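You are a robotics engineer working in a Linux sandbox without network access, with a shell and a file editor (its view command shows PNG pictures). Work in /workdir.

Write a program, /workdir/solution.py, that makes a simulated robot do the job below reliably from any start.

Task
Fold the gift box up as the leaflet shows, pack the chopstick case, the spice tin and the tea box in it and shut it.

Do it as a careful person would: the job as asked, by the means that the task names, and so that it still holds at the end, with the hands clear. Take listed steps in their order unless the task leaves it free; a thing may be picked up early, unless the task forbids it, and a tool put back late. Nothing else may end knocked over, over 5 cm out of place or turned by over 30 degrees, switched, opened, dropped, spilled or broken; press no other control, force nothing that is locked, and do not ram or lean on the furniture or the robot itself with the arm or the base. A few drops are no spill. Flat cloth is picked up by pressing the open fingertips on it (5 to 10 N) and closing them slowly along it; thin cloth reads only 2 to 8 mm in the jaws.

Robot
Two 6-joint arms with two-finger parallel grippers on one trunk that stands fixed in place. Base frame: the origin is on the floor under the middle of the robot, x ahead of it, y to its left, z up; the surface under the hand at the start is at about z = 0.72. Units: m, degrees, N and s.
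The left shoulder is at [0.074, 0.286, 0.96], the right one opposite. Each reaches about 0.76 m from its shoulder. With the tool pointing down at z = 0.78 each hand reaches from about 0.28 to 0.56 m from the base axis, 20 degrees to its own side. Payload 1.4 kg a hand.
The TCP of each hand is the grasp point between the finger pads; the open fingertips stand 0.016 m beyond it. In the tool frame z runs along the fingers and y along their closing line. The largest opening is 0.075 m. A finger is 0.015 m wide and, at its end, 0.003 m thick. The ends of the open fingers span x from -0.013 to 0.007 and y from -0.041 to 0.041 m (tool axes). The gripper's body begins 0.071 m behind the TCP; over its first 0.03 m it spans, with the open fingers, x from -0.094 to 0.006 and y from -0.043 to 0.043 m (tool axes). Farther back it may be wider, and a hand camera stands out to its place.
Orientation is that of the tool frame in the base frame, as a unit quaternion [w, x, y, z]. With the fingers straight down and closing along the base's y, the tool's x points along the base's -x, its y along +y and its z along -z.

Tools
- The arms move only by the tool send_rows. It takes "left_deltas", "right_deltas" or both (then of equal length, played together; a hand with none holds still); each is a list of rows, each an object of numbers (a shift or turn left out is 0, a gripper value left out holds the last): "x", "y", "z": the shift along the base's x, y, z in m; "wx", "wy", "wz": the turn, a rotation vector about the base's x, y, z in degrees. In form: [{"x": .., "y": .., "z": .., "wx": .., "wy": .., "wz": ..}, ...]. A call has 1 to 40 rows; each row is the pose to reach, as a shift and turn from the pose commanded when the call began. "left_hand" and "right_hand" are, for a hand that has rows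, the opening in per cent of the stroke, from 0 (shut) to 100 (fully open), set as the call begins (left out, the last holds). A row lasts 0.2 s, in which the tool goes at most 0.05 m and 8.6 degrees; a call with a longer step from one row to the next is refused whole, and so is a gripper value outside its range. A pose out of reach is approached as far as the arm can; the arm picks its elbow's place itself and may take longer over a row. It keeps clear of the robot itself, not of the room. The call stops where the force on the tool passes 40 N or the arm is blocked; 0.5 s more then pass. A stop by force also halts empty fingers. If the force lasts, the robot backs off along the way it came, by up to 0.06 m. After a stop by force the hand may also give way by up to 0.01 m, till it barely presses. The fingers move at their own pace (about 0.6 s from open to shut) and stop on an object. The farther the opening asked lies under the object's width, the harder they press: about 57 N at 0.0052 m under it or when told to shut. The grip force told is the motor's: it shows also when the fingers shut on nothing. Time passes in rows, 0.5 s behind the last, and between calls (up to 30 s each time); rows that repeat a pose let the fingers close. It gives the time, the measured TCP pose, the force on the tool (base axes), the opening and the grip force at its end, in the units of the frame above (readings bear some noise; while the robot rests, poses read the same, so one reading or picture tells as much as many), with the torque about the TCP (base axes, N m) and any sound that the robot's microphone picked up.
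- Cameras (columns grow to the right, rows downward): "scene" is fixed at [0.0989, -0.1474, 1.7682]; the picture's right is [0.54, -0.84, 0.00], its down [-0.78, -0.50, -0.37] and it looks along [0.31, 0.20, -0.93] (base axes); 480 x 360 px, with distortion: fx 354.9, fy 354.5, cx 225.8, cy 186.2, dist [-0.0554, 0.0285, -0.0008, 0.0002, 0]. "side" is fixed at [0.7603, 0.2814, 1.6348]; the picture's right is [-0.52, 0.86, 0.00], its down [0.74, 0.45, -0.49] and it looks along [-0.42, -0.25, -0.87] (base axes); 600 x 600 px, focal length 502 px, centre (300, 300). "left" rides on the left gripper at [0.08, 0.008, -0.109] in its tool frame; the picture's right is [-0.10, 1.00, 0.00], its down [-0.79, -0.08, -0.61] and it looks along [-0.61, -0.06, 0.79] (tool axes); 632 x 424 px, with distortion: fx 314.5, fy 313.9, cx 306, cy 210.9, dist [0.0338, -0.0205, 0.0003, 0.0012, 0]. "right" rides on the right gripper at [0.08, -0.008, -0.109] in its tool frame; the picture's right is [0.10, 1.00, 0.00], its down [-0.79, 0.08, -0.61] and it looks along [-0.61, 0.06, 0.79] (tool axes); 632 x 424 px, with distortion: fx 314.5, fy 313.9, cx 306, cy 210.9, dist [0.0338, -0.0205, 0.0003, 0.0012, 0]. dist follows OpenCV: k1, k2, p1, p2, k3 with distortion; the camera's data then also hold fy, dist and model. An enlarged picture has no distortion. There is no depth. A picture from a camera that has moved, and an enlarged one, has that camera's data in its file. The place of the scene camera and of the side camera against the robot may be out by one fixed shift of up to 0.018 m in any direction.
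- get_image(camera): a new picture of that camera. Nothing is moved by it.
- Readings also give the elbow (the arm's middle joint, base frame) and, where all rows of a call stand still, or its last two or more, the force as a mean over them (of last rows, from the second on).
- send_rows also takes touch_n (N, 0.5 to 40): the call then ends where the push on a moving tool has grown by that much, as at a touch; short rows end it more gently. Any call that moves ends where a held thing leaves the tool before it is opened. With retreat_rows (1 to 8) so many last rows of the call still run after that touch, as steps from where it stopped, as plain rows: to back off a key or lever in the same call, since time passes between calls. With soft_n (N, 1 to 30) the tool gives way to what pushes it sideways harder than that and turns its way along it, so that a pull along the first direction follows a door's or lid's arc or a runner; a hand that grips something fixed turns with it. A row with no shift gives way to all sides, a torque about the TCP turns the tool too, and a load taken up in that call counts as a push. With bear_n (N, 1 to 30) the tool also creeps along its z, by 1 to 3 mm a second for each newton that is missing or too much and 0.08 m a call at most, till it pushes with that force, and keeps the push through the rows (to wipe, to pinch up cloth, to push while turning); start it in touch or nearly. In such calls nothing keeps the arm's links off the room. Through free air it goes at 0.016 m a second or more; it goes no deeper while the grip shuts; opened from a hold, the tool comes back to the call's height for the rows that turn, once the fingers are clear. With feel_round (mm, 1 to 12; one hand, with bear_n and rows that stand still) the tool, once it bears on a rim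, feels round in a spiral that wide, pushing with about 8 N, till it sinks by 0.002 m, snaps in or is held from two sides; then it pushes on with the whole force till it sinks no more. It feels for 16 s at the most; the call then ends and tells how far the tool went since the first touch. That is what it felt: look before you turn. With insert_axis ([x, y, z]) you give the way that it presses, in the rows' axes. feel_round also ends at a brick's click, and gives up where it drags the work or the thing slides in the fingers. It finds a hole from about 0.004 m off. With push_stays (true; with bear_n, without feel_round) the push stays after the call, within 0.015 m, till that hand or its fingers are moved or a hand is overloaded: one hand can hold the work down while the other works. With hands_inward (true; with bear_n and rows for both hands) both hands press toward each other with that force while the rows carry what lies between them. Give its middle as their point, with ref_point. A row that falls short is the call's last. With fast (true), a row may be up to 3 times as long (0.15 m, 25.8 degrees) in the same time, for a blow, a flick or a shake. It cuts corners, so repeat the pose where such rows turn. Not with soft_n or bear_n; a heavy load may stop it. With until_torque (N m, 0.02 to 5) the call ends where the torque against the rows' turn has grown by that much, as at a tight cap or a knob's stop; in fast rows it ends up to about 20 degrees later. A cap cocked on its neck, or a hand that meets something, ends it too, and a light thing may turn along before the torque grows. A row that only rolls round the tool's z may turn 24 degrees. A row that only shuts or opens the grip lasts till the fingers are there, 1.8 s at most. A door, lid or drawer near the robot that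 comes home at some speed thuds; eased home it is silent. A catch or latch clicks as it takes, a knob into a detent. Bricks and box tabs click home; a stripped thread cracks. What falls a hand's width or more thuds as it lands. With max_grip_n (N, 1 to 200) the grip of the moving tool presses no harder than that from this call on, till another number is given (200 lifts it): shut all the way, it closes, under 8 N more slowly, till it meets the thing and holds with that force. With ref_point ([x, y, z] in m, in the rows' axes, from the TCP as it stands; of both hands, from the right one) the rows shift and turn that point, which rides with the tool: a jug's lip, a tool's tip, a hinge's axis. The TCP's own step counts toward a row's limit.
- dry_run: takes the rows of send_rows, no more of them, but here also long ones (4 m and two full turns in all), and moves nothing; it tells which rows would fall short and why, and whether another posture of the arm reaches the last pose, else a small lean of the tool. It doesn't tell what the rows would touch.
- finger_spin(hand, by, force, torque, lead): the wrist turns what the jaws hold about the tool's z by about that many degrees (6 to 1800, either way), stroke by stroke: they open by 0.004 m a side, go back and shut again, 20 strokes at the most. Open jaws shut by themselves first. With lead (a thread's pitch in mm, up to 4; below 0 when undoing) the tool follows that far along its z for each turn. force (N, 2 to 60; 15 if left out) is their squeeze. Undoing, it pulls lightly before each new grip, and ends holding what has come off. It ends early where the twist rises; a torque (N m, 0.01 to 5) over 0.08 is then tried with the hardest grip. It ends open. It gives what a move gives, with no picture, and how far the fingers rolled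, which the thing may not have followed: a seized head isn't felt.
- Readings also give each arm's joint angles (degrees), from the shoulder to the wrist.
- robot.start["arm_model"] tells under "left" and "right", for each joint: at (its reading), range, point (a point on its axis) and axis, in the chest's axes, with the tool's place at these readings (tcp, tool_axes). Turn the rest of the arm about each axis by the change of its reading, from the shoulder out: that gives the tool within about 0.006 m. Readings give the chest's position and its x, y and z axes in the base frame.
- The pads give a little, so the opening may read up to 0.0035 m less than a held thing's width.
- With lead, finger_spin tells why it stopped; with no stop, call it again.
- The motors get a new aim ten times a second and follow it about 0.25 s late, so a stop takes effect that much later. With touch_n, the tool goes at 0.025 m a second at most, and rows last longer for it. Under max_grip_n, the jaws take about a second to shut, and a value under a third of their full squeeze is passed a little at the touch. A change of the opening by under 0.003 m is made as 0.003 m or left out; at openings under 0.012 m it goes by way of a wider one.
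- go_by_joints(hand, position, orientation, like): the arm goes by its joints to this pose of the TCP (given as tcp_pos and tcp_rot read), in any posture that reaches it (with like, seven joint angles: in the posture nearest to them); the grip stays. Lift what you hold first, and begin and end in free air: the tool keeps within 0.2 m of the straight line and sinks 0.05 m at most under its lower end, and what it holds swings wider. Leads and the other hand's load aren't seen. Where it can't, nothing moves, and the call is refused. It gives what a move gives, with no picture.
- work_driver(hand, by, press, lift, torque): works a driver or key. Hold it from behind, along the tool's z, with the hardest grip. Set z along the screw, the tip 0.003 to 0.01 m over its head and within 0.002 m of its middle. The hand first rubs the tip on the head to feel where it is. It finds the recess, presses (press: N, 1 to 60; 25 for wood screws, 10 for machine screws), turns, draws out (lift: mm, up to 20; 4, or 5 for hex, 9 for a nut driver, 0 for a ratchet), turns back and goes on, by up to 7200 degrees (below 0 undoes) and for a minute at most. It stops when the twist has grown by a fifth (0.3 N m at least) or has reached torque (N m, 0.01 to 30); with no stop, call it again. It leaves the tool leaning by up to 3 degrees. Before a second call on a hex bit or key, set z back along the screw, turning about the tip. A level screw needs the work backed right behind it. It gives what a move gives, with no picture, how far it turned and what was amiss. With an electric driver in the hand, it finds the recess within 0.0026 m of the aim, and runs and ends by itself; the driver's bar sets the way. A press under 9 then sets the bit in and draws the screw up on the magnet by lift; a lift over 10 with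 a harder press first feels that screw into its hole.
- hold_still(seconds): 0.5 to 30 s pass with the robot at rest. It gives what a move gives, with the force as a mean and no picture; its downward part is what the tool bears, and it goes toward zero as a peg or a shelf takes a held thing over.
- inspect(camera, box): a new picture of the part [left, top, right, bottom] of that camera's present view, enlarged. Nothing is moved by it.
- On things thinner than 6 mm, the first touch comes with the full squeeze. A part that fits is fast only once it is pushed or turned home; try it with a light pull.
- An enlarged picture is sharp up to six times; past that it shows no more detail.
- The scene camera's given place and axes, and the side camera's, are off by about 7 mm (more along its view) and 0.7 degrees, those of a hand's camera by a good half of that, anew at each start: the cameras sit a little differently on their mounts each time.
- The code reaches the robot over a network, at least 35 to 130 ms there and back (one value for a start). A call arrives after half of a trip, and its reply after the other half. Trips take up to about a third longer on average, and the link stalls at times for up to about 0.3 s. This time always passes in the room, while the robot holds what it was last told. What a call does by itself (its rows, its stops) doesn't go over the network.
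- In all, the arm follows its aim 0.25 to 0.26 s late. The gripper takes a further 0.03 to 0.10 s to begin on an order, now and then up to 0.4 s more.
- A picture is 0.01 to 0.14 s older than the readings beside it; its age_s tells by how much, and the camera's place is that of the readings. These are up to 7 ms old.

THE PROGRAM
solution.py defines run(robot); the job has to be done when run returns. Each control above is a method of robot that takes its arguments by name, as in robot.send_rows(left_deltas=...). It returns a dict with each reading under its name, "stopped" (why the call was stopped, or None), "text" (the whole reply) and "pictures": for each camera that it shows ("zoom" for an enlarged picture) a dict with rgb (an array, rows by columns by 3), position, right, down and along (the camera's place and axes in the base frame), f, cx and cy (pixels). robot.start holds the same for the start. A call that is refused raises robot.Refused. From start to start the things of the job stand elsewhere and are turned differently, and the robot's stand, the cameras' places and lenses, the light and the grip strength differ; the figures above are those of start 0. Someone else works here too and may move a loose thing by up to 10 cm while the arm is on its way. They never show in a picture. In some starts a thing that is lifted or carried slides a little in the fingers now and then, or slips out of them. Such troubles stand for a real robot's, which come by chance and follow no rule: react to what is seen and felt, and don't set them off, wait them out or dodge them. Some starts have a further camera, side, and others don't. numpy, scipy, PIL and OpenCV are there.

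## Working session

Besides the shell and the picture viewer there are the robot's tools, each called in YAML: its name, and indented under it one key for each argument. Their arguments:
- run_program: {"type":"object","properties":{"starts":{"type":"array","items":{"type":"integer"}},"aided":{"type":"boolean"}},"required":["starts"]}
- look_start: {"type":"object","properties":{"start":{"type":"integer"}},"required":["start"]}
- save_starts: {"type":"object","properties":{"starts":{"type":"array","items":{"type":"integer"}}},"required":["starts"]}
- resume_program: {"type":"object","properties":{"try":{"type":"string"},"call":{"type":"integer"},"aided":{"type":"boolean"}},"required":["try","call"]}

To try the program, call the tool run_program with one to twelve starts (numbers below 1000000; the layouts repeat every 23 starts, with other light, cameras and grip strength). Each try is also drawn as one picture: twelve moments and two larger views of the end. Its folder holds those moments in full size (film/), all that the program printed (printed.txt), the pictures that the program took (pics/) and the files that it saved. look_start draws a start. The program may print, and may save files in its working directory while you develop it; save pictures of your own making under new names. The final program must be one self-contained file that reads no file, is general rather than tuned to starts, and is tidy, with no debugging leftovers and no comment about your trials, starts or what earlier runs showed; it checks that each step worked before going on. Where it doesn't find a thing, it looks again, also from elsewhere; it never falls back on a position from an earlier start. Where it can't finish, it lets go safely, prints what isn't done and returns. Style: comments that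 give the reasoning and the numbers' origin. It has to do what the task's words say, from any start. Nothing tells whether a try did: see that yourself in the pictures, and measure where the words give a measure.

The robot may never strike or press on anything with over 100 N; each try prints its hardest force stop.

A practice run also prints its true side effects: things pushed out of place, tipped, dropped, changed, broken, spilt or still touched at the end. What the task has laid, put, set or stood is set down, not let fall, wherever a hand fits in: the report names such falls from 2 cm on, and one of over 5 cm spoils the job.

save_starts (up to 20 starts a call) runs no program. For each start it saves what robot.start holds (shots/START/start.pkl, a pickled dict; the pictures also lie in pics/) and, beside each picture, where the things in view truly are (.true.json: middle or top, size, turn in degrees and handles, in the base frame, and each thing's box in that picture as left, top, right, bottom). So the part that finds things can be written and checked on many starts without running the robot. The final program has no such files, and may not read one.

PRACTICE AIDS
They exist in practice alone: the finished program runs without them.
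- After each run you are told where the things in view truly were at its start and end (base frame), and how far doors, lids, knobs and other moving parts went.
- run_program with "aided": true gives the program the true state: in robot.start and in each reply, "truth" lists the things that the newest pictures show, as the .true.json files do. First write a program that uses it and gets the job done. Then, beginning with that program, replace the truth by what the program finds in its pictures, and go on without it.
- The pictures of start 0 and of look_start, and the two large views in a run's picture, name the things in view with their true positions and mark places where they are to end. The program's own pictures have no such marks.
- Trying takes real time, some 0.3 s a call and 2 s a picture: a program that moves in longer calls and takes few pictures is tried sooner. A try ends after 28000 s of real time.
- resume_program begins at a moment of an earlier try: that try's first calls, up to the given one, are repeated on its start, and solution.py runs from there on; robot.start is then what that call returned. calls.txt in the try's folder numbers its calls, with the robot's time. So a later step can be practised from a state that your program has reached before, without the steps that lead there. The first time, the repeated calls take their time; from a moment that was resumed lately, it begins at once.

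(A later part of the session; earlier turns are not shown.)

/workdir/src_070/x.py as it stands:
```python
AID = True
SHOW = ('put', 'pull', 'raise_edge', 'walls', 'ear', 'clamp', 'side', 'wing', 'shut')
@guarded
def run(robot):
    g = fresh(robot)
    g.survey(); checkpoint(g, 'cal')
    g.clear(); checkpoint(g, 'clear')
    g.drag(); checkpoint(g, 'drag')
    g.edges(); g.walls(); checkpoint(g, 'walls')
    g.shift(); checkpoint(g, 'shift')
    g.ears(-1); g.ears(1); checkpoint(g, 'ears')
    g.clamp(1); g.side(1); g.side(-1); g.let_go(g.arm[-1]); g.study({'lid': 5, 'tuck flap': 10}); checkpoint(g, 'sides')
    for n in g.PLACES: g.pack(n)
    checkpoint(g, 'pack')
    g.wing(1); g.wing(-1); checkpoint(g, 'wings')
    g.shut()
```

```bash
cd /workdir/src && cat d_arm.py e_rig.py
```

```text
class Chain:
    """Kinematics of one arm. Of the seven joints listed, the third is fixed."""
    LIVE = [0, 1, 3, 4, 5, 6]

    def __init__(self, start, hand):
        model, chest = start['arm_model'][hand], np.array(start['chest position'])
        self.at, self.range, self.point, self.axis = (
            np.array(model[key], float)[self.LIVE] for key in ('at', 'range', 'point', 'axis'))
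        self.point, self.axis = self.point + chest, unit(self.axis)
        self.range[2, 0] = 18
        x, _, z = np.array(model['tool_axes'])
        self.tool = pose(model['tcp'] + chest, axes(z, x))

    def links(self, q):
        """The TCP's pose, and a point on and the direction of each joint's axis."""
        T, points, directions = np.eye(4), [], []
        for point, axis, angle in zip(self.point, self.axis, q - self.at):
            points.append(apply(T, point))
            directions.append(T[:3, :3] @ axis)
            T = T @ turn(point, axis, angle)
        return T @ self.tool, np.array(points), np.array(directions)

    def jacobian(self, q):
        T, points, directions = self.links(q)
        return T, np.vstack([np.cross(directions, T[:3, 3] - points).T, directions.T])

    def solve(self, goal, q, zero):
        """Damped least squares; a radian counts as 0.2 m. Gives the joints and what is left to go."""
        scale, (low, high) = np.array([1, 1, 1, .2, .2, .2]), self.range.T + zero
        for _ in range(40):
            T, J = self.jacobian(q)
            error = np.r_[(goal - T)[:3, 3], rad(rotv(goal @ inv(T)))] * scale
            if norm(error) < 2e-4:
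                break
            J = J * scale[:, None]
            for _ in range(2):
                step = deg(J.T @ np.linalg.solve(J @ J.T + 1e-4 * np.eye(6), error))
                J = J * np.where(step > 0, q < high, q > low)
            if abs(step).max() < .005:
                break
            q = np.clip(q + step * min(1, 25 / abs(step).max()), low, high)
        return q, norm(error)


TIP = pose(.016 * UP)
STIFF = rad([80, 80, 80, 15, 10, 10])
RUB = np.array([.4, .62, .62, .8, .8, 1])
RUB_LOAD = np.array([0, .09, .08, .3, 1.1, 0])
SAG = np.array([0, -.2, -.12, -.08, 0, 0])
FLEX = np.array([0, .065, .03, .45, .9, 0])
LASH = np.array([.18, .09, .03, .05, .1, .11])
SWEEP = np.array([1, 1, .8, .6, .5, .75])


class Arm:
    GUESS = np.array([0.] * 6 + [0, 0, 0, 0, -.9, 0] + [0] * 6)
    SPREAD = np.array([1, 1, 1, 4, 3, 3] + [20, 20, 15, .4, .4, 1] + [3, 3, 4, .4, .4, .4])

    def __init__(self, start, s):
        self.s, self.hand = s, SIDE[s]
        self.chain = Chain(start, self.hand)
        self.cal, self.sights = self.GUESS.copy(), []
        self.way, self.force = np.zeros(6), np.zeros(6)
        self.read(start)
        self.sent, self.goal = self.tcp, self.q
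        self.mount = inv(self.tcp @ TIP) @ View(start['pictures'][self.hand]).T
        self.park = pose((.25, -.5 * s, .93), axes((.2, .25 * s, -1), vec(-.8, -s)))
        self.load = self.source = None

    def read(self, reply):
        w, x, y, z = reply[self.hand + '_tcp_rot']
        self.tcp = pose(reply[self.hand + '_tcp_pos'], Rotation.from_quat([x, y, z, w]).as_matrix())
        self.q = np.array(reply[self.hand + '_joint angles'])[Chain.LIVE]
        self.width = reply[self.hand + '_grip_width']

    def weight(self, q):
        """Gravity's torque on each joint."""
        T, P, A = self.chain.links(q)
        centres = np.array([P[0], (P[1] + P[2]) / 2, (P[2] + P[3]) / 2, P[4], P[5], apply(T, mm(-35, 0, -85))])
        masses = np.array([0, 1.3, .9, .45, .35, .6])
        lever = np.array([masses[j:] @ (centres[j:] - P[j]) for j in range(6)])
        return 9.81 * (lever[:, 0] * A[:, 1] - lever[:, 1] * A[:, 0])

    @property
    def base(self):
        return pose(self.cal[6:9] / 1e3) @ turn(self.chain.point[0], self.cal[9:12], 1)

    @property
    def eye(self):
        return self.mount @ pose(self.cal[12:15] / 1e3, rotm(self.cal[15:]))

    def tip_at(self, q, way=0):
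        return self.base @ self.chain.links(q + self.cal[:6] + FLEX * self.weight(q) - LASH * way)[0] @ TIP

    @property
    def tip(self):
        return self.tip_at(self.q, self.way)

    @property
    def wanted(self):
        return self.tip_at(self.goal)

    def outward(self, point):
        """The level line from the arm's base to a point."""
        return (point - apply(self.base, self.chain.point[0])) * (1, 1, 0)

    def solve(self, T, near=(35, 45, 80, 50, 90, 0)):
        zero = self.cal[:6]
        q, error = self.chain.solve(inv(self.base) @ T @ inv(TIP), near + zero, zero)
        return q - zero - FLEX * self.weight(q), error

    def room(self, T):
        """Degrees to the nearest joint limit at this pose; -1 if it is out of reach."""
        q, error = self.solve(T)
        return -1 if error > 1e-3 else min((q - self.chain.range[:, 0]).min(), (self.chain.range[:, 1] - q).min())

    def spheres(self, q, width):
        """Centres and radii of spheres that cover the arm; the first twelve are the fingers."""
        T, P, A = self.chain.links(q + self.cal[:6])
        w = width * 500
        jaw = [(-2, w + 1, -7, 8), (-9, w + 2, -24, 14), (-8, w + 6, -48, 15), (-36, w + 6, -50, 16),
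               (-55, w + 8, -66, 18), (-12, w + 8, -68, 18)] + [(x, 25 + w / 2, -88, 22) for x in (-14, -44, -74)]
        hand = np.array([(x, s * y, z, r) for x, y, z, r in jaw for s in (-1, 1)]
                        + [(-44, 0, -120, 32), (-44, 0, -160, 34), (85, 0, -132, 26)]
                        + [(x, 0, -138, 14) for x in (5, 30, 55)]) / 1e3
        motor = A[4] * np.sign(A[4] @ np.cross(P[4] - P[3], np.cross(UP, P[3] - P[0])))
        links = np.vstack([np.linspace(P[4] + .06 * motor, P[4], 3), (P[3] + P[4]) / 2,
                           np.linspace(P[3], P[2], 6), np.linspace(P[2], P[1], 6)[1:4]])
        return (np.vstack([apply(self.base @ T @ TIP, hand[:, :3]), apply(self.base, links)]),
                np.r_[hand[:, 3], [.04] * len(links)])

    def calibrate(self):
        """Fit the arm's errors to its sights of the blank. Gives each sight's misfit in standard deviations."""
        def misfit(cal):
            self.cal = cal
            errors, base, eye = [(cal - self.GUESS) / self.SPREAD], self.base, TIP @ self.eye
            for q, T, weights in self.sights:
                E = inv(T) @ base @ self.chain.links(q + cal[:6])[0] @ eye
                e = weights @ np.r_[E[:3, 3], rotv(E)]
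                errors.append(e / (1 + e @ e / 30) ** .25)
            return np.concatenate(errors)
        best = least_squares(misfit, self.cal, method='lm', xtol=1e-4, ftol=1e-4).x
        return norm(misfit(best)[18:].reshape(-1, 6), axis=1)


class Rig:
    """Both arms and the cameras, and what they know of the table."""

    def __init__(self, robot):
        self.robot, self.heard = robot, []
        self.arm = {s: Arm(robot.start, s) for s in SIDE}
        self.both = tuple(self.arm.values())
        self.box = Solid('gift box', PANELS, 1.6, 0.)
        self.items = {name: Item(name) for name in GOODS}
        self.scene, self.skew, self.wood = View(robot.start['pictures']['scene']), np.eye(4), {}
        self.bounds = None

    @property
    def home(self):
        return mm(*np.mean([a.cal[6:8] for a in self.both], 0))

    @property
    def site(self):
        return vec(max(self.home[0] + .385, self.bounds[0] + .1), self.home[1], TABLE)

    def call(self, control, **arguments):
        try:
            reply = getattr(self.robot, control)(**arguments)
        except self.robot.Refused as refusal:
            raise Failed(str(refusal))
        self.heard += re.findall(r'\w+', ' '.join(re.findall(r'heard:(.*)', reply['text'])))
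        if 'left_tcp_pos' in reply:
            for a in self.both:
                a.read(reply)
        return reply

    def move(self, paths, speed=.18, spin=40, jaws={}, rest=1, squeeze=None):
        marks = {}
        for a, path in paths.items():
            path = [m if isinstance(m, tuple) else (m,) for m in (path if isinstance(path, list) else [path])]
            marks[a] = [(a.wanted, a.force)] + [(T, np.concatenate([*load, np.zeros(6)])[:6]) for T, *load in path]
        steps = {a: [] for a in paths}
        for i in range(max(map(len, marks.values())) - 1):
            legs = {a: (m + m[-1:] * (i + 1))[i:i + 2] for a, m in marks.items()}
            longest = np.max([(*gap(A, B), norm(G - F)) for (A, F), (B, G) in legs.values()], 0)
            count = max(1, int(np.ceil(max(longest / (speed, spin, 25)) / .2)))
            for a, ((A, F), (B, G)) in legs.items():
                steps[a] += [(blend(A, B, t), F + t * (G - F)) for t in np.arange(1, count + 1) / count]
        rows, ends = {a: [] for a in paths}, {}
        for a in paths:
            q, way = a.goal, a.way
            stuck = q if a.force.any() else a.q - LASH * way
            for T, F in steps[a]:
                q, error = a.solve(T, q)
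                if error > 3e-3:
                    raise Failed(f'the {a.hand} hand cannot reach')
                going = abs(q - stuck) > .12
                way, stuck = np.where(going, np.sign(q - stuck), way), np.where(going, q, stuck)
                wrench = np.r_[F[:3], F[3:] + np.cross(T[:3, :3] @ TIP[:3, 3], F[:3])]
                lead = a.chain.jacobian(q)[1].T @ wrench / STIFF + way * (RUB + RUB_LOAD * abs(a.weight(q)) + LASH)
                rows[a].append(a.chain.links(q + SAG + lead)[0])
            rows[a] += rows[a][-1:] * rest
            ends[a] = q, way, F
        for a in paths:
            a.goal, a.way, a.force = ends[a]
        options = {a.hand + '_hand': float(np.clip(width / .075 * 100, 0, 100)) for a, width in jaws.items()}
        self.play(rows, dict(options, max_grip_n=squeeze) if squeeze else options)

    def play(self, rows, options):
        count = max(map(len, rows.values()))
        rows = {a: rows.get(a, [a.sent] * count) for a in self.both if a in rows or a.force.any()}
        queue = [[a.sent for a in rows]]
        for row in zip(*rows.values()):
            last = queue[-1]
            parts = int(np.max([np.divide(gap(A, B), (.049, 8.4)) for A, B in zip(last, row)])) + 1
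            queue += [[blend(A, B, (i + 1) / parts) for A, B in zip(last, row)] for i in range(parts)]
        batch = dict(zip(rows, zip(*queue[1:41])))
        keys = 'x', 'y', 'z', 'wx', 'wy', 'wz'
        reply = self.call('send_rows', **options, **{
            a.hand + '_deltas': [dict(zip(keys, np.r_[(T - a.sent)[:3, 3], rotv(T @ inv(a.sent))].tolist()))
                                 for T in poses] for a, poses in batch.items()})
        stopped, done = reply['stopped'], 40
        for a in self.both:
            a.sent = a.tcp if stopped else batch.get(a, [a.sent])[-1]
        if stopped and 'held thing left' in stopped and not any(a.load for a in rows):
            row = re.search(r'row (\d+)', stopped)
            done = int(row[1]) if row else done
        elif stopped or 'out of reach' in reply['text']:
            for a in self.both:
                a.sent, a.goal, a.force = a.tcp, a.q, np.zeros(6)
            raise Failed(stopped or 'a hand fell short')
        if queue[done + 1:]:
            self.play(dict(zip(rows, map(list, zip(*queue[done + 1:])))), options)

    def set_jaws(self, a, width, squeeze=None, rest=2):
        self.move({a: (a.wanted, a.force)}, jaws={a: width}, squeeze=squeeze, rest=rest)

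    def grip(self, a, squeeze):
        """Shut the jaws, and wait till they stand."""
        for _ in range(8):
            width = a.width
            self.set_jaws(a, 0, squeeze)
            if a.width > width - .0005:
                return

    def gauge(self, a, width, ignore=None):
        """A function of the joints: the arm's distance to the things, the table, the trunk and the other arm."""
        other = self.arm[-a.s]
        others, sizes = other.spheres(other.q, other.width)
        things = [t for t in (self.box, *self.items.values()) if t.T is not None and t.name != ignore]
        tree = cKDTree(np.vstack([t.cloud() for t in things] + [vec(0)]))
        trunk = apply(a.base, (0, 0, .855))

        def clearance(q):
            P, r = a.spheres(q, width)
            if a.load:
                ends = np.outer(np.linspace(-.5, .5, 5), vec(a.load.length - a.load.width))
                P, r = np.vstack([P, apply(a.tip_at(q) @ a.load.T, ends)]), np.r_[r, [.03] * 5]
            to_trunk = norm(np.maximum(abs(P - trunk) - (.18, .42, .035), 0), axis=1)
            to_other = (norm(P[:, None] - others, axis=2) - sizes).min(1)
            return np.array([(tree.query(P)[0] - r).min(), (P[:, 2] - r).min() - TABLE,
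                             (to_trunk - r).min() - .005, (to_other - r)[12:].min() - .02])
        return clearance

    def reach(self, a, goal, width=None):
        """Go to a pose round all obstacles: the shortest way through a random web of postures."""
        if a.room(goal) < 0:
            raise Failed(f'the {a.hand} hand cannot reach')
        clearance, other = self.gauge(a, max(a.width, width or 0)), self.arm[-a.s]
        nodes, random = [a.goal, a.solve(goal)[0]], np.random.default_rng(0)
        if clearance(nodes[1])[3] < .01 and not other.force.any() and gap(other.wanted, other.park)[0] > .02:
            self.reach(other, other.park)
            return self.reach(a, goal, width)
        ends = [(q, clearance(q) - .003) for q in nodes]

        def free(q):
            need = np.min([least + max(0, norm((q - end) * SWEEP) - 4) / 1e3 for end, least in ends], 0)
            return (clearance(q) >= np.minimum(need, .018)).all()

        nodes += [a.solve(raised(T, up) @ pose(-back * UP))[0] for T in (a.wanted, goal)
                  for up, back in ((.04, 0), (.09, 0), (0, .05), (.05, .05))] + [a.solve(a.park)[0]]
        for i, j in random.integers(len(nodes), size=(60, 2)):
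            q = nodes[i] + random.uniform() * (nodes[j] - nodes[i]) + random.normal(0, (14, 12, 12, 20, 20, 35))
            nodes.append(np.clip(q, *(a.chain.range + (4, -4)).T))
        heap, seen = [(0, 0, 0, [a.goal])], set()
        while heap:
            cost, i, _, path = heapq.heappop(heap)
            leg = np.linspace(nodes[i], path[-1], int(abs((nodes[i] - path[-1]) * SWEEP).max() / 2) + 1, False)
            if i in seen or not all(map(free, leg)):
                continue
            seen.add(i)
            path = path + [*leg[::3][::-1]]
            if i == 1:
                return self.move({a: [a.tip_at(q) for q in path[2:-1]] + [goal]}, .2,
                                 jaws={} if width is None else {a: width})
            for j in set(range(len(nodes))) - seen:
                heapq.heappush(heap, (cost + norm((nodes[j] - nodes[i]) * SWEEP) + 3, j, i, path))
        raise Failed(f'the {a.hand} hand finds no free way')

    def park(self, *arms):
        for a in arms or self.both:
            if gap(a.wanted, a.park)[0] > .01:
                self.reach(a, a.park)

    def view(self, camera, reply):
        view = View(next(iter(reply['pictures'].values())))
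        view.T = next((a.tip @ a.eye for a in self.both if a.hand == camera), self.skew @ view.T)
        if camera not in self.wood:
            self.wood[camera] = view.wood()
        view.balance(self.wood[camera])
        for a in self.both:
            view.hide(*a.spheres(a.q, a.width))
        return view

    def look(self, camera):
        return self.view(camera, self.call('get_image', camera=camera))

    def zoom(self, thing, margin):
        """The scene camera's enlarged picture of a thing and so much around it."""
        points = np.vstack([thing.cloud() + margin * vec(*cos_sin(angle)) for angle in range(0, 360, 45)])
        pixels = self.scene.project(apply(inv(self.skew), points))
        low = np.clip(pixels.min(0), 0, self.scene.size - 60)
        box = np.r_[low, np.clip(pixels.max(0), low + 60, self.scene.size)]
        return self.view('scene', self.call('inspect', camera='scene', box=box.astype(int).tolist()))

    def find_blank(self):
        self.move({a: a.park for a in self.both})
        view = self.look('scene')
        self.bounds = table_bounds(view)
        box = search([view], self.box.posed(pose((.45, 0, TABLE))), (.25, .35), range(0, 360, 5), .005)[0]
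        view = self.zoom(box, .03)
        given = inv(self.skew) @ view.T
        box = fit([view], box, (20, 12, 6, 4, 3, 3), camera=(.012,) * 3 + (.7,) * 3)
        if box.share < .4:
            raise Failed('the flat box is not in view')
        self.box, self.skew = box, view.T @ inv(given)

    def sight(self, a):
        view, wide = self.look(a.hand), len(a.sights) < 2
        if wide:
            view.T = self.box.T @ inv(search([view], self.box, (.08, .08), range(-12, 13, 3))[0].T) @ view.T
        box = fit([view], self.box, (40, 30) * wide + (25, 15, 8, 4, 3, 3), (0,) * 6, camera=(.05,) * 3 + (15,) * 3)
        log('sight', box.points, box.share)
        if box.points > 70 and box.share > .5:
            doubt = np.linalg.inv(box.information) + np.diag([.0004] * 3 + [.12] * 3) ** 2
            a.sights.append((a.q + FLEX * a.weight(a.q) - LASH * a.way, view.T,
                             np.linalg.cholesky(np.linalg.inv(doubt)).T))
            a.calibrate()

    def calibrate(self, a):
        random = np.random.default_rng(0)
        for _ in range(4):
            before, middle = self.box.T, apply(self.box.T, mm(0, 50))
            a.sights, poses, clearance = [], [], self.gauge(a, 0)
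            while len(poses) < 40:
                c, s = cos_sin(random.uniform(-40, 140))
                R = axes((random.uniform(-.4, .9), a.s * random.uniform(-.3, 1.1), -1), (-c, -a.s * s, 0))
                gaze = R @ (-.4, 0, .9)
                eye = middle + vec(*random.uniform(-.06, .06, 2)) - gaze * random.uniform(.22, .3)
                T = pose(eye - R @ a.mount[:3, 3], R)
                if gaze[2] < -.6 and T[1, 3] * a.s < .1 and T[0, 3] < .5 and a.room(T) > 12:
                    q = a.solve(T)[0]
                    poses += [(T, q)] * bool(clearance(q).min() > .05)
            tour = [min(poses, key=lambda p: abs(p[1] - a.q).sum())]
            while len(tour) < 8:
                tour.append(max(poses, key=lambda p: min(norm(p[1] - q) for _, q in tour)))
            while tour:
                tour.sort(key=lambda p: -abs(p[1] - a.q).max())
                T = tour.pop()[0]
                if a.room(T) > 4:
                    self.reach(a, T, 0)
                    self.sight(a)
            self.reach(a, a.park)
            self.locate()
            moved, turned = gap(before, self.box.T)
            log('cal', a.hand, a.cal, a.calibrate(), moved * 1e3, turned)
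            if moved < .002 and turned < 1 and (a.calibrate() < 8).sum() >= 6:
                return
            a.cal = a.GUESS.copy()
        raise Failed(f'the {a.hand} arm could not be calibrated')

    def locate(self, hinges={}, hands=()):
        """Find the box again, and the angles of these hinges (name: how far each may be out)."""
        views = [self.zoom(self.box, .04)] + [self.look(a.hand) for a in hands]
        box = fit(views, self.box, (24, 16, 10, 6, 4, 3), hinges=hinges)
        if box.share < .6 or box.points < 40:
            views = [self.zoom(self.box, .14)] + [self.look(a.hand) for a in self.both]
            box = search(views, self.box, (.13, .13), range(-48, 49, 4))[0]
            box = fit(views, box, (24, 16, 10, 6, 4, 3), hinges=hinges)
            if box.share < .4 or box.points < 40:
                raise Failed('the box is not to be seen where and as it should be')
        self.box = box



    def study(self, hinges):
        self.park()
        self.locate(hinges, self.both)
```

```bash
cd /workdir/src && cat f_goods.py dbg.py x.py mk b l f ed.py off.py t4.py fake.py
```

```text
class Packer(Rig):
    """Finds and carries the three items."""
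    PLACES = {'spice tin': ((-31, 2, 20), 90), 'tea box': ((31, 2, 20), 90), 'chopstick case': ((0, 10, 37), 0)}
    LEAN = {'spice tin': 30, 'tea box': 30, 'chopstick case': 0}

    def spot(self, item, views, half):
        guess, score = search(views, item, (half, half), range(-90, 90, 6), .002)
        seen = fit(views, guess, (12, 8, 4, 3), screen=self.box)
        log('#%d spot' % self.calls, item.name, score, seen.points, seen.share, item_error(self, seen))
        if score > .1 and seen.share > .25 and seen.points > 12:
            self.items[item.name] = seen
            return seen

    def find(self, name, hands=()):
        item = self.items[name]
        if item.T is not None and self.spot(item, [self.zoom(item, .05)] + [self.look(a.hand) for a in hands], .05):
            return self.items[name]
        self.park()
        for camera in 'scene', 'left', 'right':
            view = self.look(camera)
            guess = search([view], item.posed(pose((.5, 0, TABLE + item.height))), (.35, .62), range(0, 180, 10))[0]
            if self.spot(guess, [self.zoom(guess, .05) if camera == 'scene' else view], .04):
                return self.items[name]
        raise Failed(f'the {name} is not to be seen')

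    def can_hold(self, a, item, T):
        return (min(a.room(T), a.room(raised(T, .05))) > 4
                and self.gauge(a, item.width + .028, item.name)(a.solve(T)[0])[[0, 2]].min() > -.002)

    def grasps(self, item, leans):
        for lean in leans:
            options = [(a, pose((.004 - item.height) * UP, axes(-UP, vec(way)) @ rotm((0, -lean, 0))) @ pose(mm(2)))
                       for a in self.both for way in (1, -1)]
            options.sort(key=lambda o: 300 * norm(o[0].outward(item.T[:3, 3])) - o[0].room(item.T @ o[1]))
            yield from ((a, grasp) for a, grasp in options if self.can_hold(a, item, item.T @ grasp))

    def take(self, a, item, grasp):
        self.reach(a, raised(item.T @ grasp, .045), item.width + .028)
        seen = self.find(item.name, [a])
        if np.greater(gap(item.T, seen.T), (.015, 10)).any():
            raise Failed(f'the {item.name} has been moved')
        T = seen.T @ grasp
        self.reach(a, raised(T, .025))
        self.move({a: T}, .05)
        self.grip(a, 12)
        log('width', a.width * 1e3)
        if abs(a.width - item.width) > .006:
            raise Failed(f'the {item.name} was not caught')
        a.load, a.source = item.posed(inv(grasp)), T
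        self.items[item.name] = Item(item.name)
        self.move({a: raised(T, .025)}, .08)
        say(self, 'taken')

    def put(self, a, T, height):
        self.reach(a, raised(T, height))
        if a.width < a.load.width - .006:
            raise Failed(f'the {a.load.name} has slipped out')
        say(self, 'over')
        self.move({a: raised(T, .008)}, .07, rest=0)
        self.move({a: raised(T, -.001)}, .02, rest=2)
        item, a.load = a.load.posed(T @ a.load.T), None
        self.set_jaws(a, item.width + .008, rest=3)
        say(self, 'put')
        self.move({a: raised(T, height + .01)}, .07)
        self.items[item.name] = item

    def pull(self, item, goal):
        p = item.T[:3, 3]
        a = min(self.both, key=lambda a: norm(a.outward(p)))
        out, way = unit(a.outward(p)), unit(goal - p)
        options = [pose(p, axes(lean * out - UP, -out)) for lean in (.1, .4, .6, .8, 1)]
        T = next((T for T in options if a.room(raised(T, .03)) > 4), options[-1])
        self.reach(a, raised(T, .025), 0)
        if norm(self.find(item.name, [a]).T[:3, 3] - p) < .008:
            shift, force = pose(way * min(norm(goal - p), .15)), 3 * way - 5 * UP
            self.move({a: [T, (T, -5 * UP)]}, .03)
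            self.move({a: [(T, force), (shift @ T, force), shift @ T, raised(shift @ T, .04)]}, .06)
            self.items[item.name] = item.posed(shift @ item.T)
            say(self, 'pulled')
        self.park(a)

    def in_way(self, item, spare=0):
        points = item.cloud()
        near = (abs(points[:, 1] - self.site[1]) < .335) & (points[:, 0] < self.site[0] + .13)
        if any(self.box.angle.values()):
            return near.any()
        track = np.linspace(apply(self.box.T, mm(0, 45)), self.site, 8)
        return near.any() or norm(points[:, None] - track, axis=2).min() < .255 + spare

    def set_aside(self, item):
        others = cKDTree(np.vstack([t.cloud() for t in (self.box, *self.items.values())
                                    if t.T is not None and t.name != item.name]))
        (near, right, left), spots = self.bounds, []
        for x, y, yaw in itertools.product(np.arange(.36, .55, .03), (-.45, -.37, .37, .45), (0, 180)):
            spot = item.posed(pose(self.home + (x, y, TABLE + item.height), rotm(yaw * UP)))
            points = spot.cloud()
            margin = min(points[:, 0].min() - near, points[:, 1].min() - right, left - points[:, 1].max())
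            if margin > .015 and not self.in_way(spot, .01) and others.query(points)[0].min() > .025:
                spots.append(spot)
        spots.sort(key=lambda spot: np.dot(gap(spot.T, item.T), (1, .001)))
        if not spots:
            raise Failed(f'there is no room for the {item.name}')
        for a, grasp in self.grasps(item, (15, 30, 0, -20)):
            for spot in spots:
                if self.can_hold(a, item, spot.T @ grasp) and any(self.grasps(spot, [self.LEAN[item.name]])):
                    self.take(a, item, grasp)
                    self.put(a, spot.T @ grasp, .025)
                    return self.park(a)
        self.pull(item, spots[0].T[:3, 3])

    def clear(self):
        for _ in range(8):
            blocking = [item for item in map(self.find, GOODS) if self.in_way(item)]
            if not blocking:
                return
            self.set_aside(max(blocking, key=lambda item: abs(item.T[1, 3])))
        raise Failed('the items are still in the way')

    def pack(self, name):
        for _ in range(4):
            item = self.find(name)
            a, grasp = next(self.grasps(item, [self.LEAN[name]]), (None, None))
            if a:
                break
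            self.set_aside(item)
        else:
            raise Failed(f'the {name} cannot be grasped')
        self.take(a, item, grasp)
        self.locate()
        middle, yaw = self.PLACES[name]
        way = np.sign(grasp[0, 0])
        place = pose(mm(*middle), rotm(-way * yaw * UP))
        if not yaw:
            place = turn(mm(0, -4, 20), vec(1), 15) @ place @ turn(vec(0), UP, 180 * (way != a.s))
        self.put(a, self.box.T @ place @ grasp, .098 - place[2, 3])
        self.park(a)
        self.locate()
        self.items[name] = item.posed(self.box.T @ pose(mm(*middle), rotm(yaw * UP)))
        log('packed', apply(inv(self.box.T), self.find(name).T[:3, 3]) * 1e3)
import builtins, os, sys, pickle, time
np.set_printoptions(precision=1, suppress=True, linewidth=200)
def log(*a):
    s = ' '.join('%.2f' % x if isinstance(x, (float, np.floating)) else str(x) for x in a)
    with open('out.txt', 'a') as f: builtins.print(' '.join(s.split()).replace('[ ', '['), file=f)
print = log
Rig.calls = 0; Rig.align = None; Rig.true = {}; Rig.clock = 0
def truth(r):
    return {t['name'].replace('gift box ', ''): t for t in r.get('truth') or []}
def short(n):
    return ''.join(w[0] for w in n.split()) if ' ' in n else n
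def true_box(T):
    b = T['gift box']; yaw = rad(b['yaw'])
    ref = {'front wall': (0, -.056), 'back wall': (0, .056), 'left outer wall': (-.0907, 0), 'right outer wall': (.0907, 0)}
    P = np.array([(0, 0)] + [ref[n] for n in ref if n in T]); Q = np.array([b['centre'][:2]] + [T[n]['pivot'][:2] for n in ref if n in T])
    p = (P - P.mean(0)) @ [1, 1j]; q = (Q - Q.mean(0)) @ [1, 1j]
    R = rotm([0, 0, deg(np.angle((q * p.conj()).sum() + .004 * np.exp(1j * yaw)))])
    return pose([*(Q - P @ R[:2, :2].T).mean(0), 0.72], R)
def angles(T):
    s = ' '.join('%s=%.0f' % (short(n), t['now']) for n, t in sorted(T.items()) if abs(t.get('now', 0)) > 1.5 and not (abs(t['now'] - 90) < 2.5 and n.split()[-1] in ('ear', 'top', 'wall')))
    b = T.get('gift box')
    return s + (' | box %d %d %d' % (b['centre'][0] * 1e3, b['centre'][1] * 1e3, b['yaw']) + (' tilt %d' % b['tilt'] if b['tilt'] else '') if b else '')
def wrap(cls, name):
    def deco(f):
        inner = getattr(cls, name); setattr(cls, name, lambda g, *a, **k: f(g, inner, *a, **k))
    return deco
@wrap(Rig, 'call')
def _(g, inner, control, **k):
    r = inner(g, control, **k); g.calls += 1; g.clock = r.get('time_s', g.clock)
    if r.get('pictures'): g.true = truth(r)
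    else:
        for a in g.both: a.felt = r.get(a.hand + '_ft_force', (0, 0, 0))
        extra = [l[:150] for l in r['text'].split('\n') if not l.startswith(('time_s', 'left_', 'right_', 'chest', 'left joints allow', 'right joints allow', 'stops so far'))]
        if extra: log('!%d' % g.calls, *extra)
    return r
@wrap(Rig, 'view')
def _(g, inner, camera, r):
    v = inner(g, camera, r); f = sys._getframe(3)
    if camera == 'scene': g.seen = g.true
    e = dict(tag=f.f_code.co_name, cam=camera, n=g.calls, pic=next(iter(r['pictures'].values())), T=v.T, wood=g.wood[camera], spheres=[a.spheres(a.q, a.width) for a in g.both], tips=[a.tip for a in g.both],
             truth=g.true, align=g.align, box=(g.box.T, dict(g.box.angle)), items={n: i.T for n, i in g.items.items()})
    with open('log.pkl', 'ab') as f: pickle.dump(e, f)
    return v
def miss(g, T, truly, period=360):
    E = inv(g.align @ truly) @ T; return np.r_[E[:2, 3] * 1e3, (rotv(E)[2] + period / 2) % period - period / 2]
@wrap(Rig, 'locate')
def _(g, inner, hinges={}, hands=(), **k):
    try: return inner(g, hinges, hands, **k)
    finally:
        b = g.box; T = g.seen
        if g.align is None and 'gift box' in T: g.align = b.T @ inv(true_box(T))
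        log('#%d locate' % g.calls, b.points, b.share, 'err', miss(g, b.T, true_box(T)) if 'gift box' in T else np.r_[b.T[:2, 3] * 1e3, rotv(b.T)[2]].round(), *['%s %.0f' % (short(n), b.angle[n]) + ('/%.0f' % T[n]['now'] if n in T else '') for n in PANELS if n in hinges or n in T and abs(T[n]['now'] - b.angle[n]) > 5])
def say(g, tag, size=.42, cam='scene', at=(0, .03, .04)):
    s = ''; B = g.box.T
    for a in g.both:
        if gap(a.wanted, a.park)[0] > .02: s += ' %s %s e%s' % (a.hand[0].upper(), (apply(inv(B), a.tip[:3, 3]) * 1e3).round().astype(int), (B[:3, :3].T @ (a.tip - a.wanted)[:3, 3] * 1e3).round().astype(int)) + (' w%.0f' % (a.width * 1e3)) * int(a.width > .001)
    if size and (SHOW is True or sys._getframe(1).f_code.co_name in SHOW):
        v = g.scene if cam == 'scene' or g.side_view is None else g.side_view; p = apply(B, at); u = v.project(p); h = v.f[0] * size / norm(p - v.T[:3, 3]) / 2 * v.size / v.size[1]
        r = g.call('inspect', camera='scene' if v is g.scene else 'side', box=np.r_[np.maximum(u - h, 0), np.minimum(u + h, v.size)].astype(int).tolist()); s += ' | ' + angles(g.true)
        with open('log.pkl', 'ab') as f: pickle.dump(dict(tag=tag, n=g.calls, pic=r['pictures']['zoom']), f)
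    log('#%d' % g.calls, tag, s)
SHOW = ()
def pack(o):
    if isinstance(o, Solid): return ('Solid', o.name, o.T, o.angle)
    if isinstance(o, (Arm, Chain, View)): return ('obj', type(o).__name__, pack(o.__dict__))
    return {k: pack(v) for k, v in o.items() if k not in ('robot', 'both')} if isinstance(o, dict) else o
def unpack(o):
    if isinstance(o, tuple) and o and isinstance(o[0], str):
        if o[0] == 'Solid':
            s = (Item(o[1]) if o[1] in GOODS else Solid(o[1], PANELS, 1.6, 0.)).posed(*o[2:]); s.points = 0; s.share = 0.; return s
        if o[0] == 'obj':
            c = globals()[o[1]]; x = c.__new__(c); x.__dict__.update(unpack(o[2])); return x
    return {k: unpack(v) for k, v in o.items()} if isinstance(o, dict) else o
def checkpoint(g, name):
    pickle.dump(pack(g.__dict__), open('cp_%s.pkl' % name, 'wb')); log('CHECKPOINT', name, g.calls, 't=%.0f' % g.clock, time.strftime('%H:%M:%S'))
def restore(robot, path):
    g = Job.__new__(Job); g.__dict__.update(unpack(pickle.load(open('/workdir/runs/' + path, 'rb')))); g.robot = robot; g.both = tuple(g.arm.values()); return g
def fresh(robot):
    g = Job(robot); p = robot.start['pictures'].get('side'); g.side_view = p and View(p); return g
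def guarded(f):
    def run(robot):
        try: f(robot)
        except Exception:
            import traceback; log([(f.name, f.lineno) for f in traceback.extract_tb(sys.exc_info()[2])][1:], repr(sys.exc_info()[1]))
    return run

def item_error(g, it):
    t = g.seen.get(it.name)
    return miss(g, it.T, pose(t['centre'], rotm(t['yaw'] * UP)), 180).round() if t and g.align is not None else (it.T[:2, 3] * 1e3).round()
AID = 0
SHOW = ['walls', 'back_ear', 'pinch_over', 'clamp', 'side', 'shut']
@guarded
def run(robot):
    g = fresh(robot)
    g.survey(); checkpoint(g, 'cal')
    g.attempt(g.clear); checkpoint(g, 'clear')
    g.drag(); checkpoint(g, 'drag')
    g.edges(); checkpoint(g, 'edges')
    g.walls(); checkpoint(g, 'walls')
    g.shift(); checkpoint(g, 'shift')
    g.ears(-1); g.ears(1); checkpoint(g, 'ears')
    g.clamp(1); g.side(1); g.side(-1); g.let_go(g.arm[-1]); g.study({'lid': 5, 'tuck flap': 10}); checkpoint(g, 'sides')
    [g.attempt(g.pack, n) for n in g.PLACES]; checkpoint(g, 'pack')
    g.wing(1); g.wing(-1); checkpoint(g, 'wings')
    g.shut(); checkpoint(g, 'shut')
#!/usr/bin/env python3
# mk [RUN_startN/cp_name] [last step] : writes x.py and builds.  env SHOW=a,b AID=1
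import sys,os
S=[('cal','g.survey()'),('clear','g.attempt(g.clear)'),('drag','g.drag()'),('edges','g.edges()'),('walls','g.walls()'),('shift','g.shift()'),('ears','g.ears(-1); g.ears(1)'),
('sides',"g.clamp(1); g.side(1); g.side(-1); g.let_go(g.arm[-1]); g.study({'lid': 5, 'tuck flap': 10})"),('pack','[g.attempt(g.pack, n) for n in g.PLACES]'),('wings','g.wing(1); g.wing(-1)'),('shut','g.shut()')]
a=sys.argv[1:]; N=[n for n,_ in S]; cp=a.pop(0).split('/') if a and '/' in a[0] else None
L=['AID = %s'%os.environ.get('AID',0),'SHOW = %r'%os.environ.get('SHOW','').split(','),'@guarded','def run(robot):',"    g = restore(robot, '%s/cp_%s.pkl')"%tuple(cp) if cp else '    g = fresh(robot)']
L+=["    %s; checkpoint(g, '%s')"%(c,n) for n,c in S[N.index(cp[1])+1 if cp else 0:N.index(a[0])+1 if a else None]]
open('/workdir/src/x.py','w').write('\n'.join(L)+'\n'); os.system('/workdir/src/b')
#!/bin/bash
cd /workdir/src; cat [a-g]_*.py dbg.py ${1:-x.py} > ../solution.py; python3 -m py_compile ../solution.py; rm -f ../dev/t.png
#!/bin/bash
# l [grep -v pattern] : log of the newest run
cd /workdir/runs; n=$(ls | tail -1 | cut -c1-3); for d in ${n}_start${S:-*}; do echo == $d; sed -n "/${FROM:-.}/,/${TO:-zzzz}/p" $d/out.txt | grep -Ev " spot |^sight|^width${1:+|$1}" | cut -c1-170; done
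#!/usr/bin/env python3
# dry run of the built solution.py on a kinematic stand-in with blank pictures: catches typos and unreachable poses
import os,sys; os.makedirs(D:='/tmp/f'+(sys.argv[1:] or ['4'])[0],exist_ok=True); os.chdir(D)
if os.path.exists('out.txt'): os.remove('out.txt')
exec(open('/workdir/solution.py').read())
class Fake:
    class Refused(Exception): pass
    start = pickle.load(open('/workdir/shots/%s/start.pkl' % (sys.argv[1:] or [4])[0], 'rb'))
    def send_rows(s, **k): return dict(stopped=None, text='left_ heard: click, click')
    def get_image(s, camera, box=None): return dict(text='', pictures={'zoom': s.start['pictures'][camera]})
    inspect = get_image
@wrap(Rig, 'play')
def _(g, inner, rows, o):
    inner(g, rows, o)
    for a in rows:
        a.q = a.goal.copy()
        if a.hand + '_hand' in o: a.width = o[a.hand + '_hand'] * .00075
def fit(views, thing, *a, _fit=fit, **k):
    T = [v.T for v in views]; n = len(_fit(views, thing, *a, **k).information)
    for v, t in zip(views, T): v.T = t
    t = thing.posed(); t.points = 200; t.share = .9; t.information = np.eye(n) * 1e8; return t
def search(views, thing, half, *a, _s=search, **k):
    r = _s(views, thing, half, *a, **k); return r if half[0] > .2 else (thing, .8)
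if os.path.exists('/workdir/src/fake.py'): exec(open('/workdir/src/fake.py').read())
t0 = time.time(); run(Fake())
builtins.print(*open('out.txt').read().splitlines()[-1:], 'cpu %.0f' % (time.time() - t0), D)
def sub(f,a,b):
    import glob; f=glob.glob('/workdir/src/'+f+('_*.py' if len(f)==1 else '.py'))[0]
    s=open(f).read(); assert s.count(a)==1,(f,a,s.count(a)); open(f,'w').write(s.replace(a,b))
def redef(f,name,new):
    import glob,re; f=glob.glob('/workdir/src/'+f+('_*.py' if len(f)==1 else '.py'))[0]; s=open(f).read()
    m=re.search(r'^( {0,4})def %s\(.*\n((\1 .*)?\n)*'%name,s,re.M); old=m[0]; tail=len(old)-len(old.rstrip('\n'))
    open(f,'w').write(s.replace(old,new.strip('\n')+'\n'*tail if new else ''))
import glob
for f in sorted(glob.glob('/workdir/src/[a-g]_*.py'))+['/workdir/src/dbg.py']: exec(open(f).read())
print = log = builtins.print
sys.path.insert(0,'/workdir/dev'); from sheet import load
from PIL import Image
def review(e):
    v=View(e['pic']); v.T=e['T'].copy(); v.balance(e['wood'])
    for s in e['spheres']: v.hide(*s)
    return v
def grid(ims,cols,W=None):
    if W: ims=[cv2.resize(i,(W,W*i.shape[0]//i.shape[1]),interpolation=cv2.INTER_AREA) for i in ims]
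    H=max(i.shape[0] for i in ims); W=max(i.shape[1] for i in ims); ims=[np.pad(i,((0,H-i.shape[0]),(0,W-i.shape[1]),(0,0))) for i in ims]; ims+=[0*ims[0]]*(-len(ims)%cols)
    Image.fromarray(np.vstack([np.hstack(ims[i:i+cols]) for i in range(0,len(ims),cols)])).save('/workdir/dev/t.png')
def draw(v,thing,screen=None,tag=''):
    im=(255*(v.rgb/255)**.7*(.6+.4*v.clear[...,None])).astype('u1'); k,p,uv,n,o=v.edges(thing,screen); d,ok=v.find_edges(thing,uv,n,o,3)
    for u,g_,oo in zip(uv,ok&(abs(d)<2),o): cv2.circle(im,tuple(np.round(u).astype(int).tolist()),1,((0,255,0) if oo else (255,255,0)) if g_ else (255,0,0) if oo else (255,0,255),-1)
    cv2.putText(im,tag,(3,16),0,.55,(255,255,255),2); return im
def near(g,a,T,w=0,panels=('lid','tuck flap','left lid wing','right lid wing'),first=0):
    q,e=a.solve(T); P,r=a.spheres(q,w); P,r=P[first:],r[first:]; k,p=g.box.skin; names=list(PANELS); ok=np.isin(k,[names.index(n) for n in panels])&np.array([Solid.within(g.box.hulls[i]-(0,0,.002),x[None])[0] for i,x in zip(k,p)])
    d,j=cKDTree(g.box.place(k[ok],p[ok])).query(P); i=(d-r).argmin(); return round((d-r)[i]*1e3) if e<3e-3 else -99,i+first
exec(open('/workdir/src/off.py').read())
def studies(run):
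    L=load(run)
    for i,e in enumerate(L):
        if e.get('cam')=='scene' and e['tag']=='locate' and [x.get('cam') for x in L[i+1:i+3]]==['left','right']:
            nxt=next((x for x in L[i+3:] if x.get('box')),e); V=[review(x) for x in L[i:i+3]]
            for v in V: v.card=v.colour('gift box')*v.clear
            yield e['n'],V,Solid('gift box',PANELS,1.6,0.).posed(*nxt['box']),{n:t['now'] for n,t in nxt['truth'].items() if n in PANELS}
if __name__=='__main__':
  ims=[]
  for run,ns,H in (('072_start8',(203,),'ear'),('071_start8',(243,),'ear'),('070_start4',(256,),'ear'),('070_start4',(436,461),'wing'),('070_start4',(461,),'flap')):
    for n,V,box,true in studies(run):
        if n not in ns: continue
        for h in [h for h in PANELS if h.endswith(H)]:
            A=np.arange(-20,131,5); t0=time.time(); S=np.array([[agreement(v,box.posed(angles={h:a})) for a in A] for v in V]); T=S.sum(0); b=A[T.argmax()]
            print(run,n,short(h),true.get(h),'->',b,A[S.argmax(1)],'margin %.0f'%(T.max()-T[abs(A-b)>12].max()),'%.1fs'%(time.time()-t0)); box=box.posed(angles={h:b})
        if n in (256,461) and H!='flap': ims+=[draw(v,box) for v in V]
  grid(ims,3)
import json
_T={t['name']:t for t in json.load(open('/workdir/shots/%s/pics/000_scene.true.json'%(sys.argv[1:] or [4])[0]))['things']}
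_search=search
def search(views,thing,half,*a,**k):
    if isinstance(thing,Item) and half[0]>.2: t=_T[thing.name]; return thing.posed(pose((*t['centre'][:2],TABLE+.018),rotm(t['yaw']*UP))),.8
    return _search(views,thing,half,*a,**k)
Fake.hold_still=Fake.send_rows
Rig.calibrate=lambda g,a:None
@wrap(Rig,'grip')
def _(g,inner,a,*r,**k):
    inner(g,a,*r,**k); f=sys._getframe(2)
    if f.f_code.co_name=='take': a.width=f.f_locals['item'].width
```

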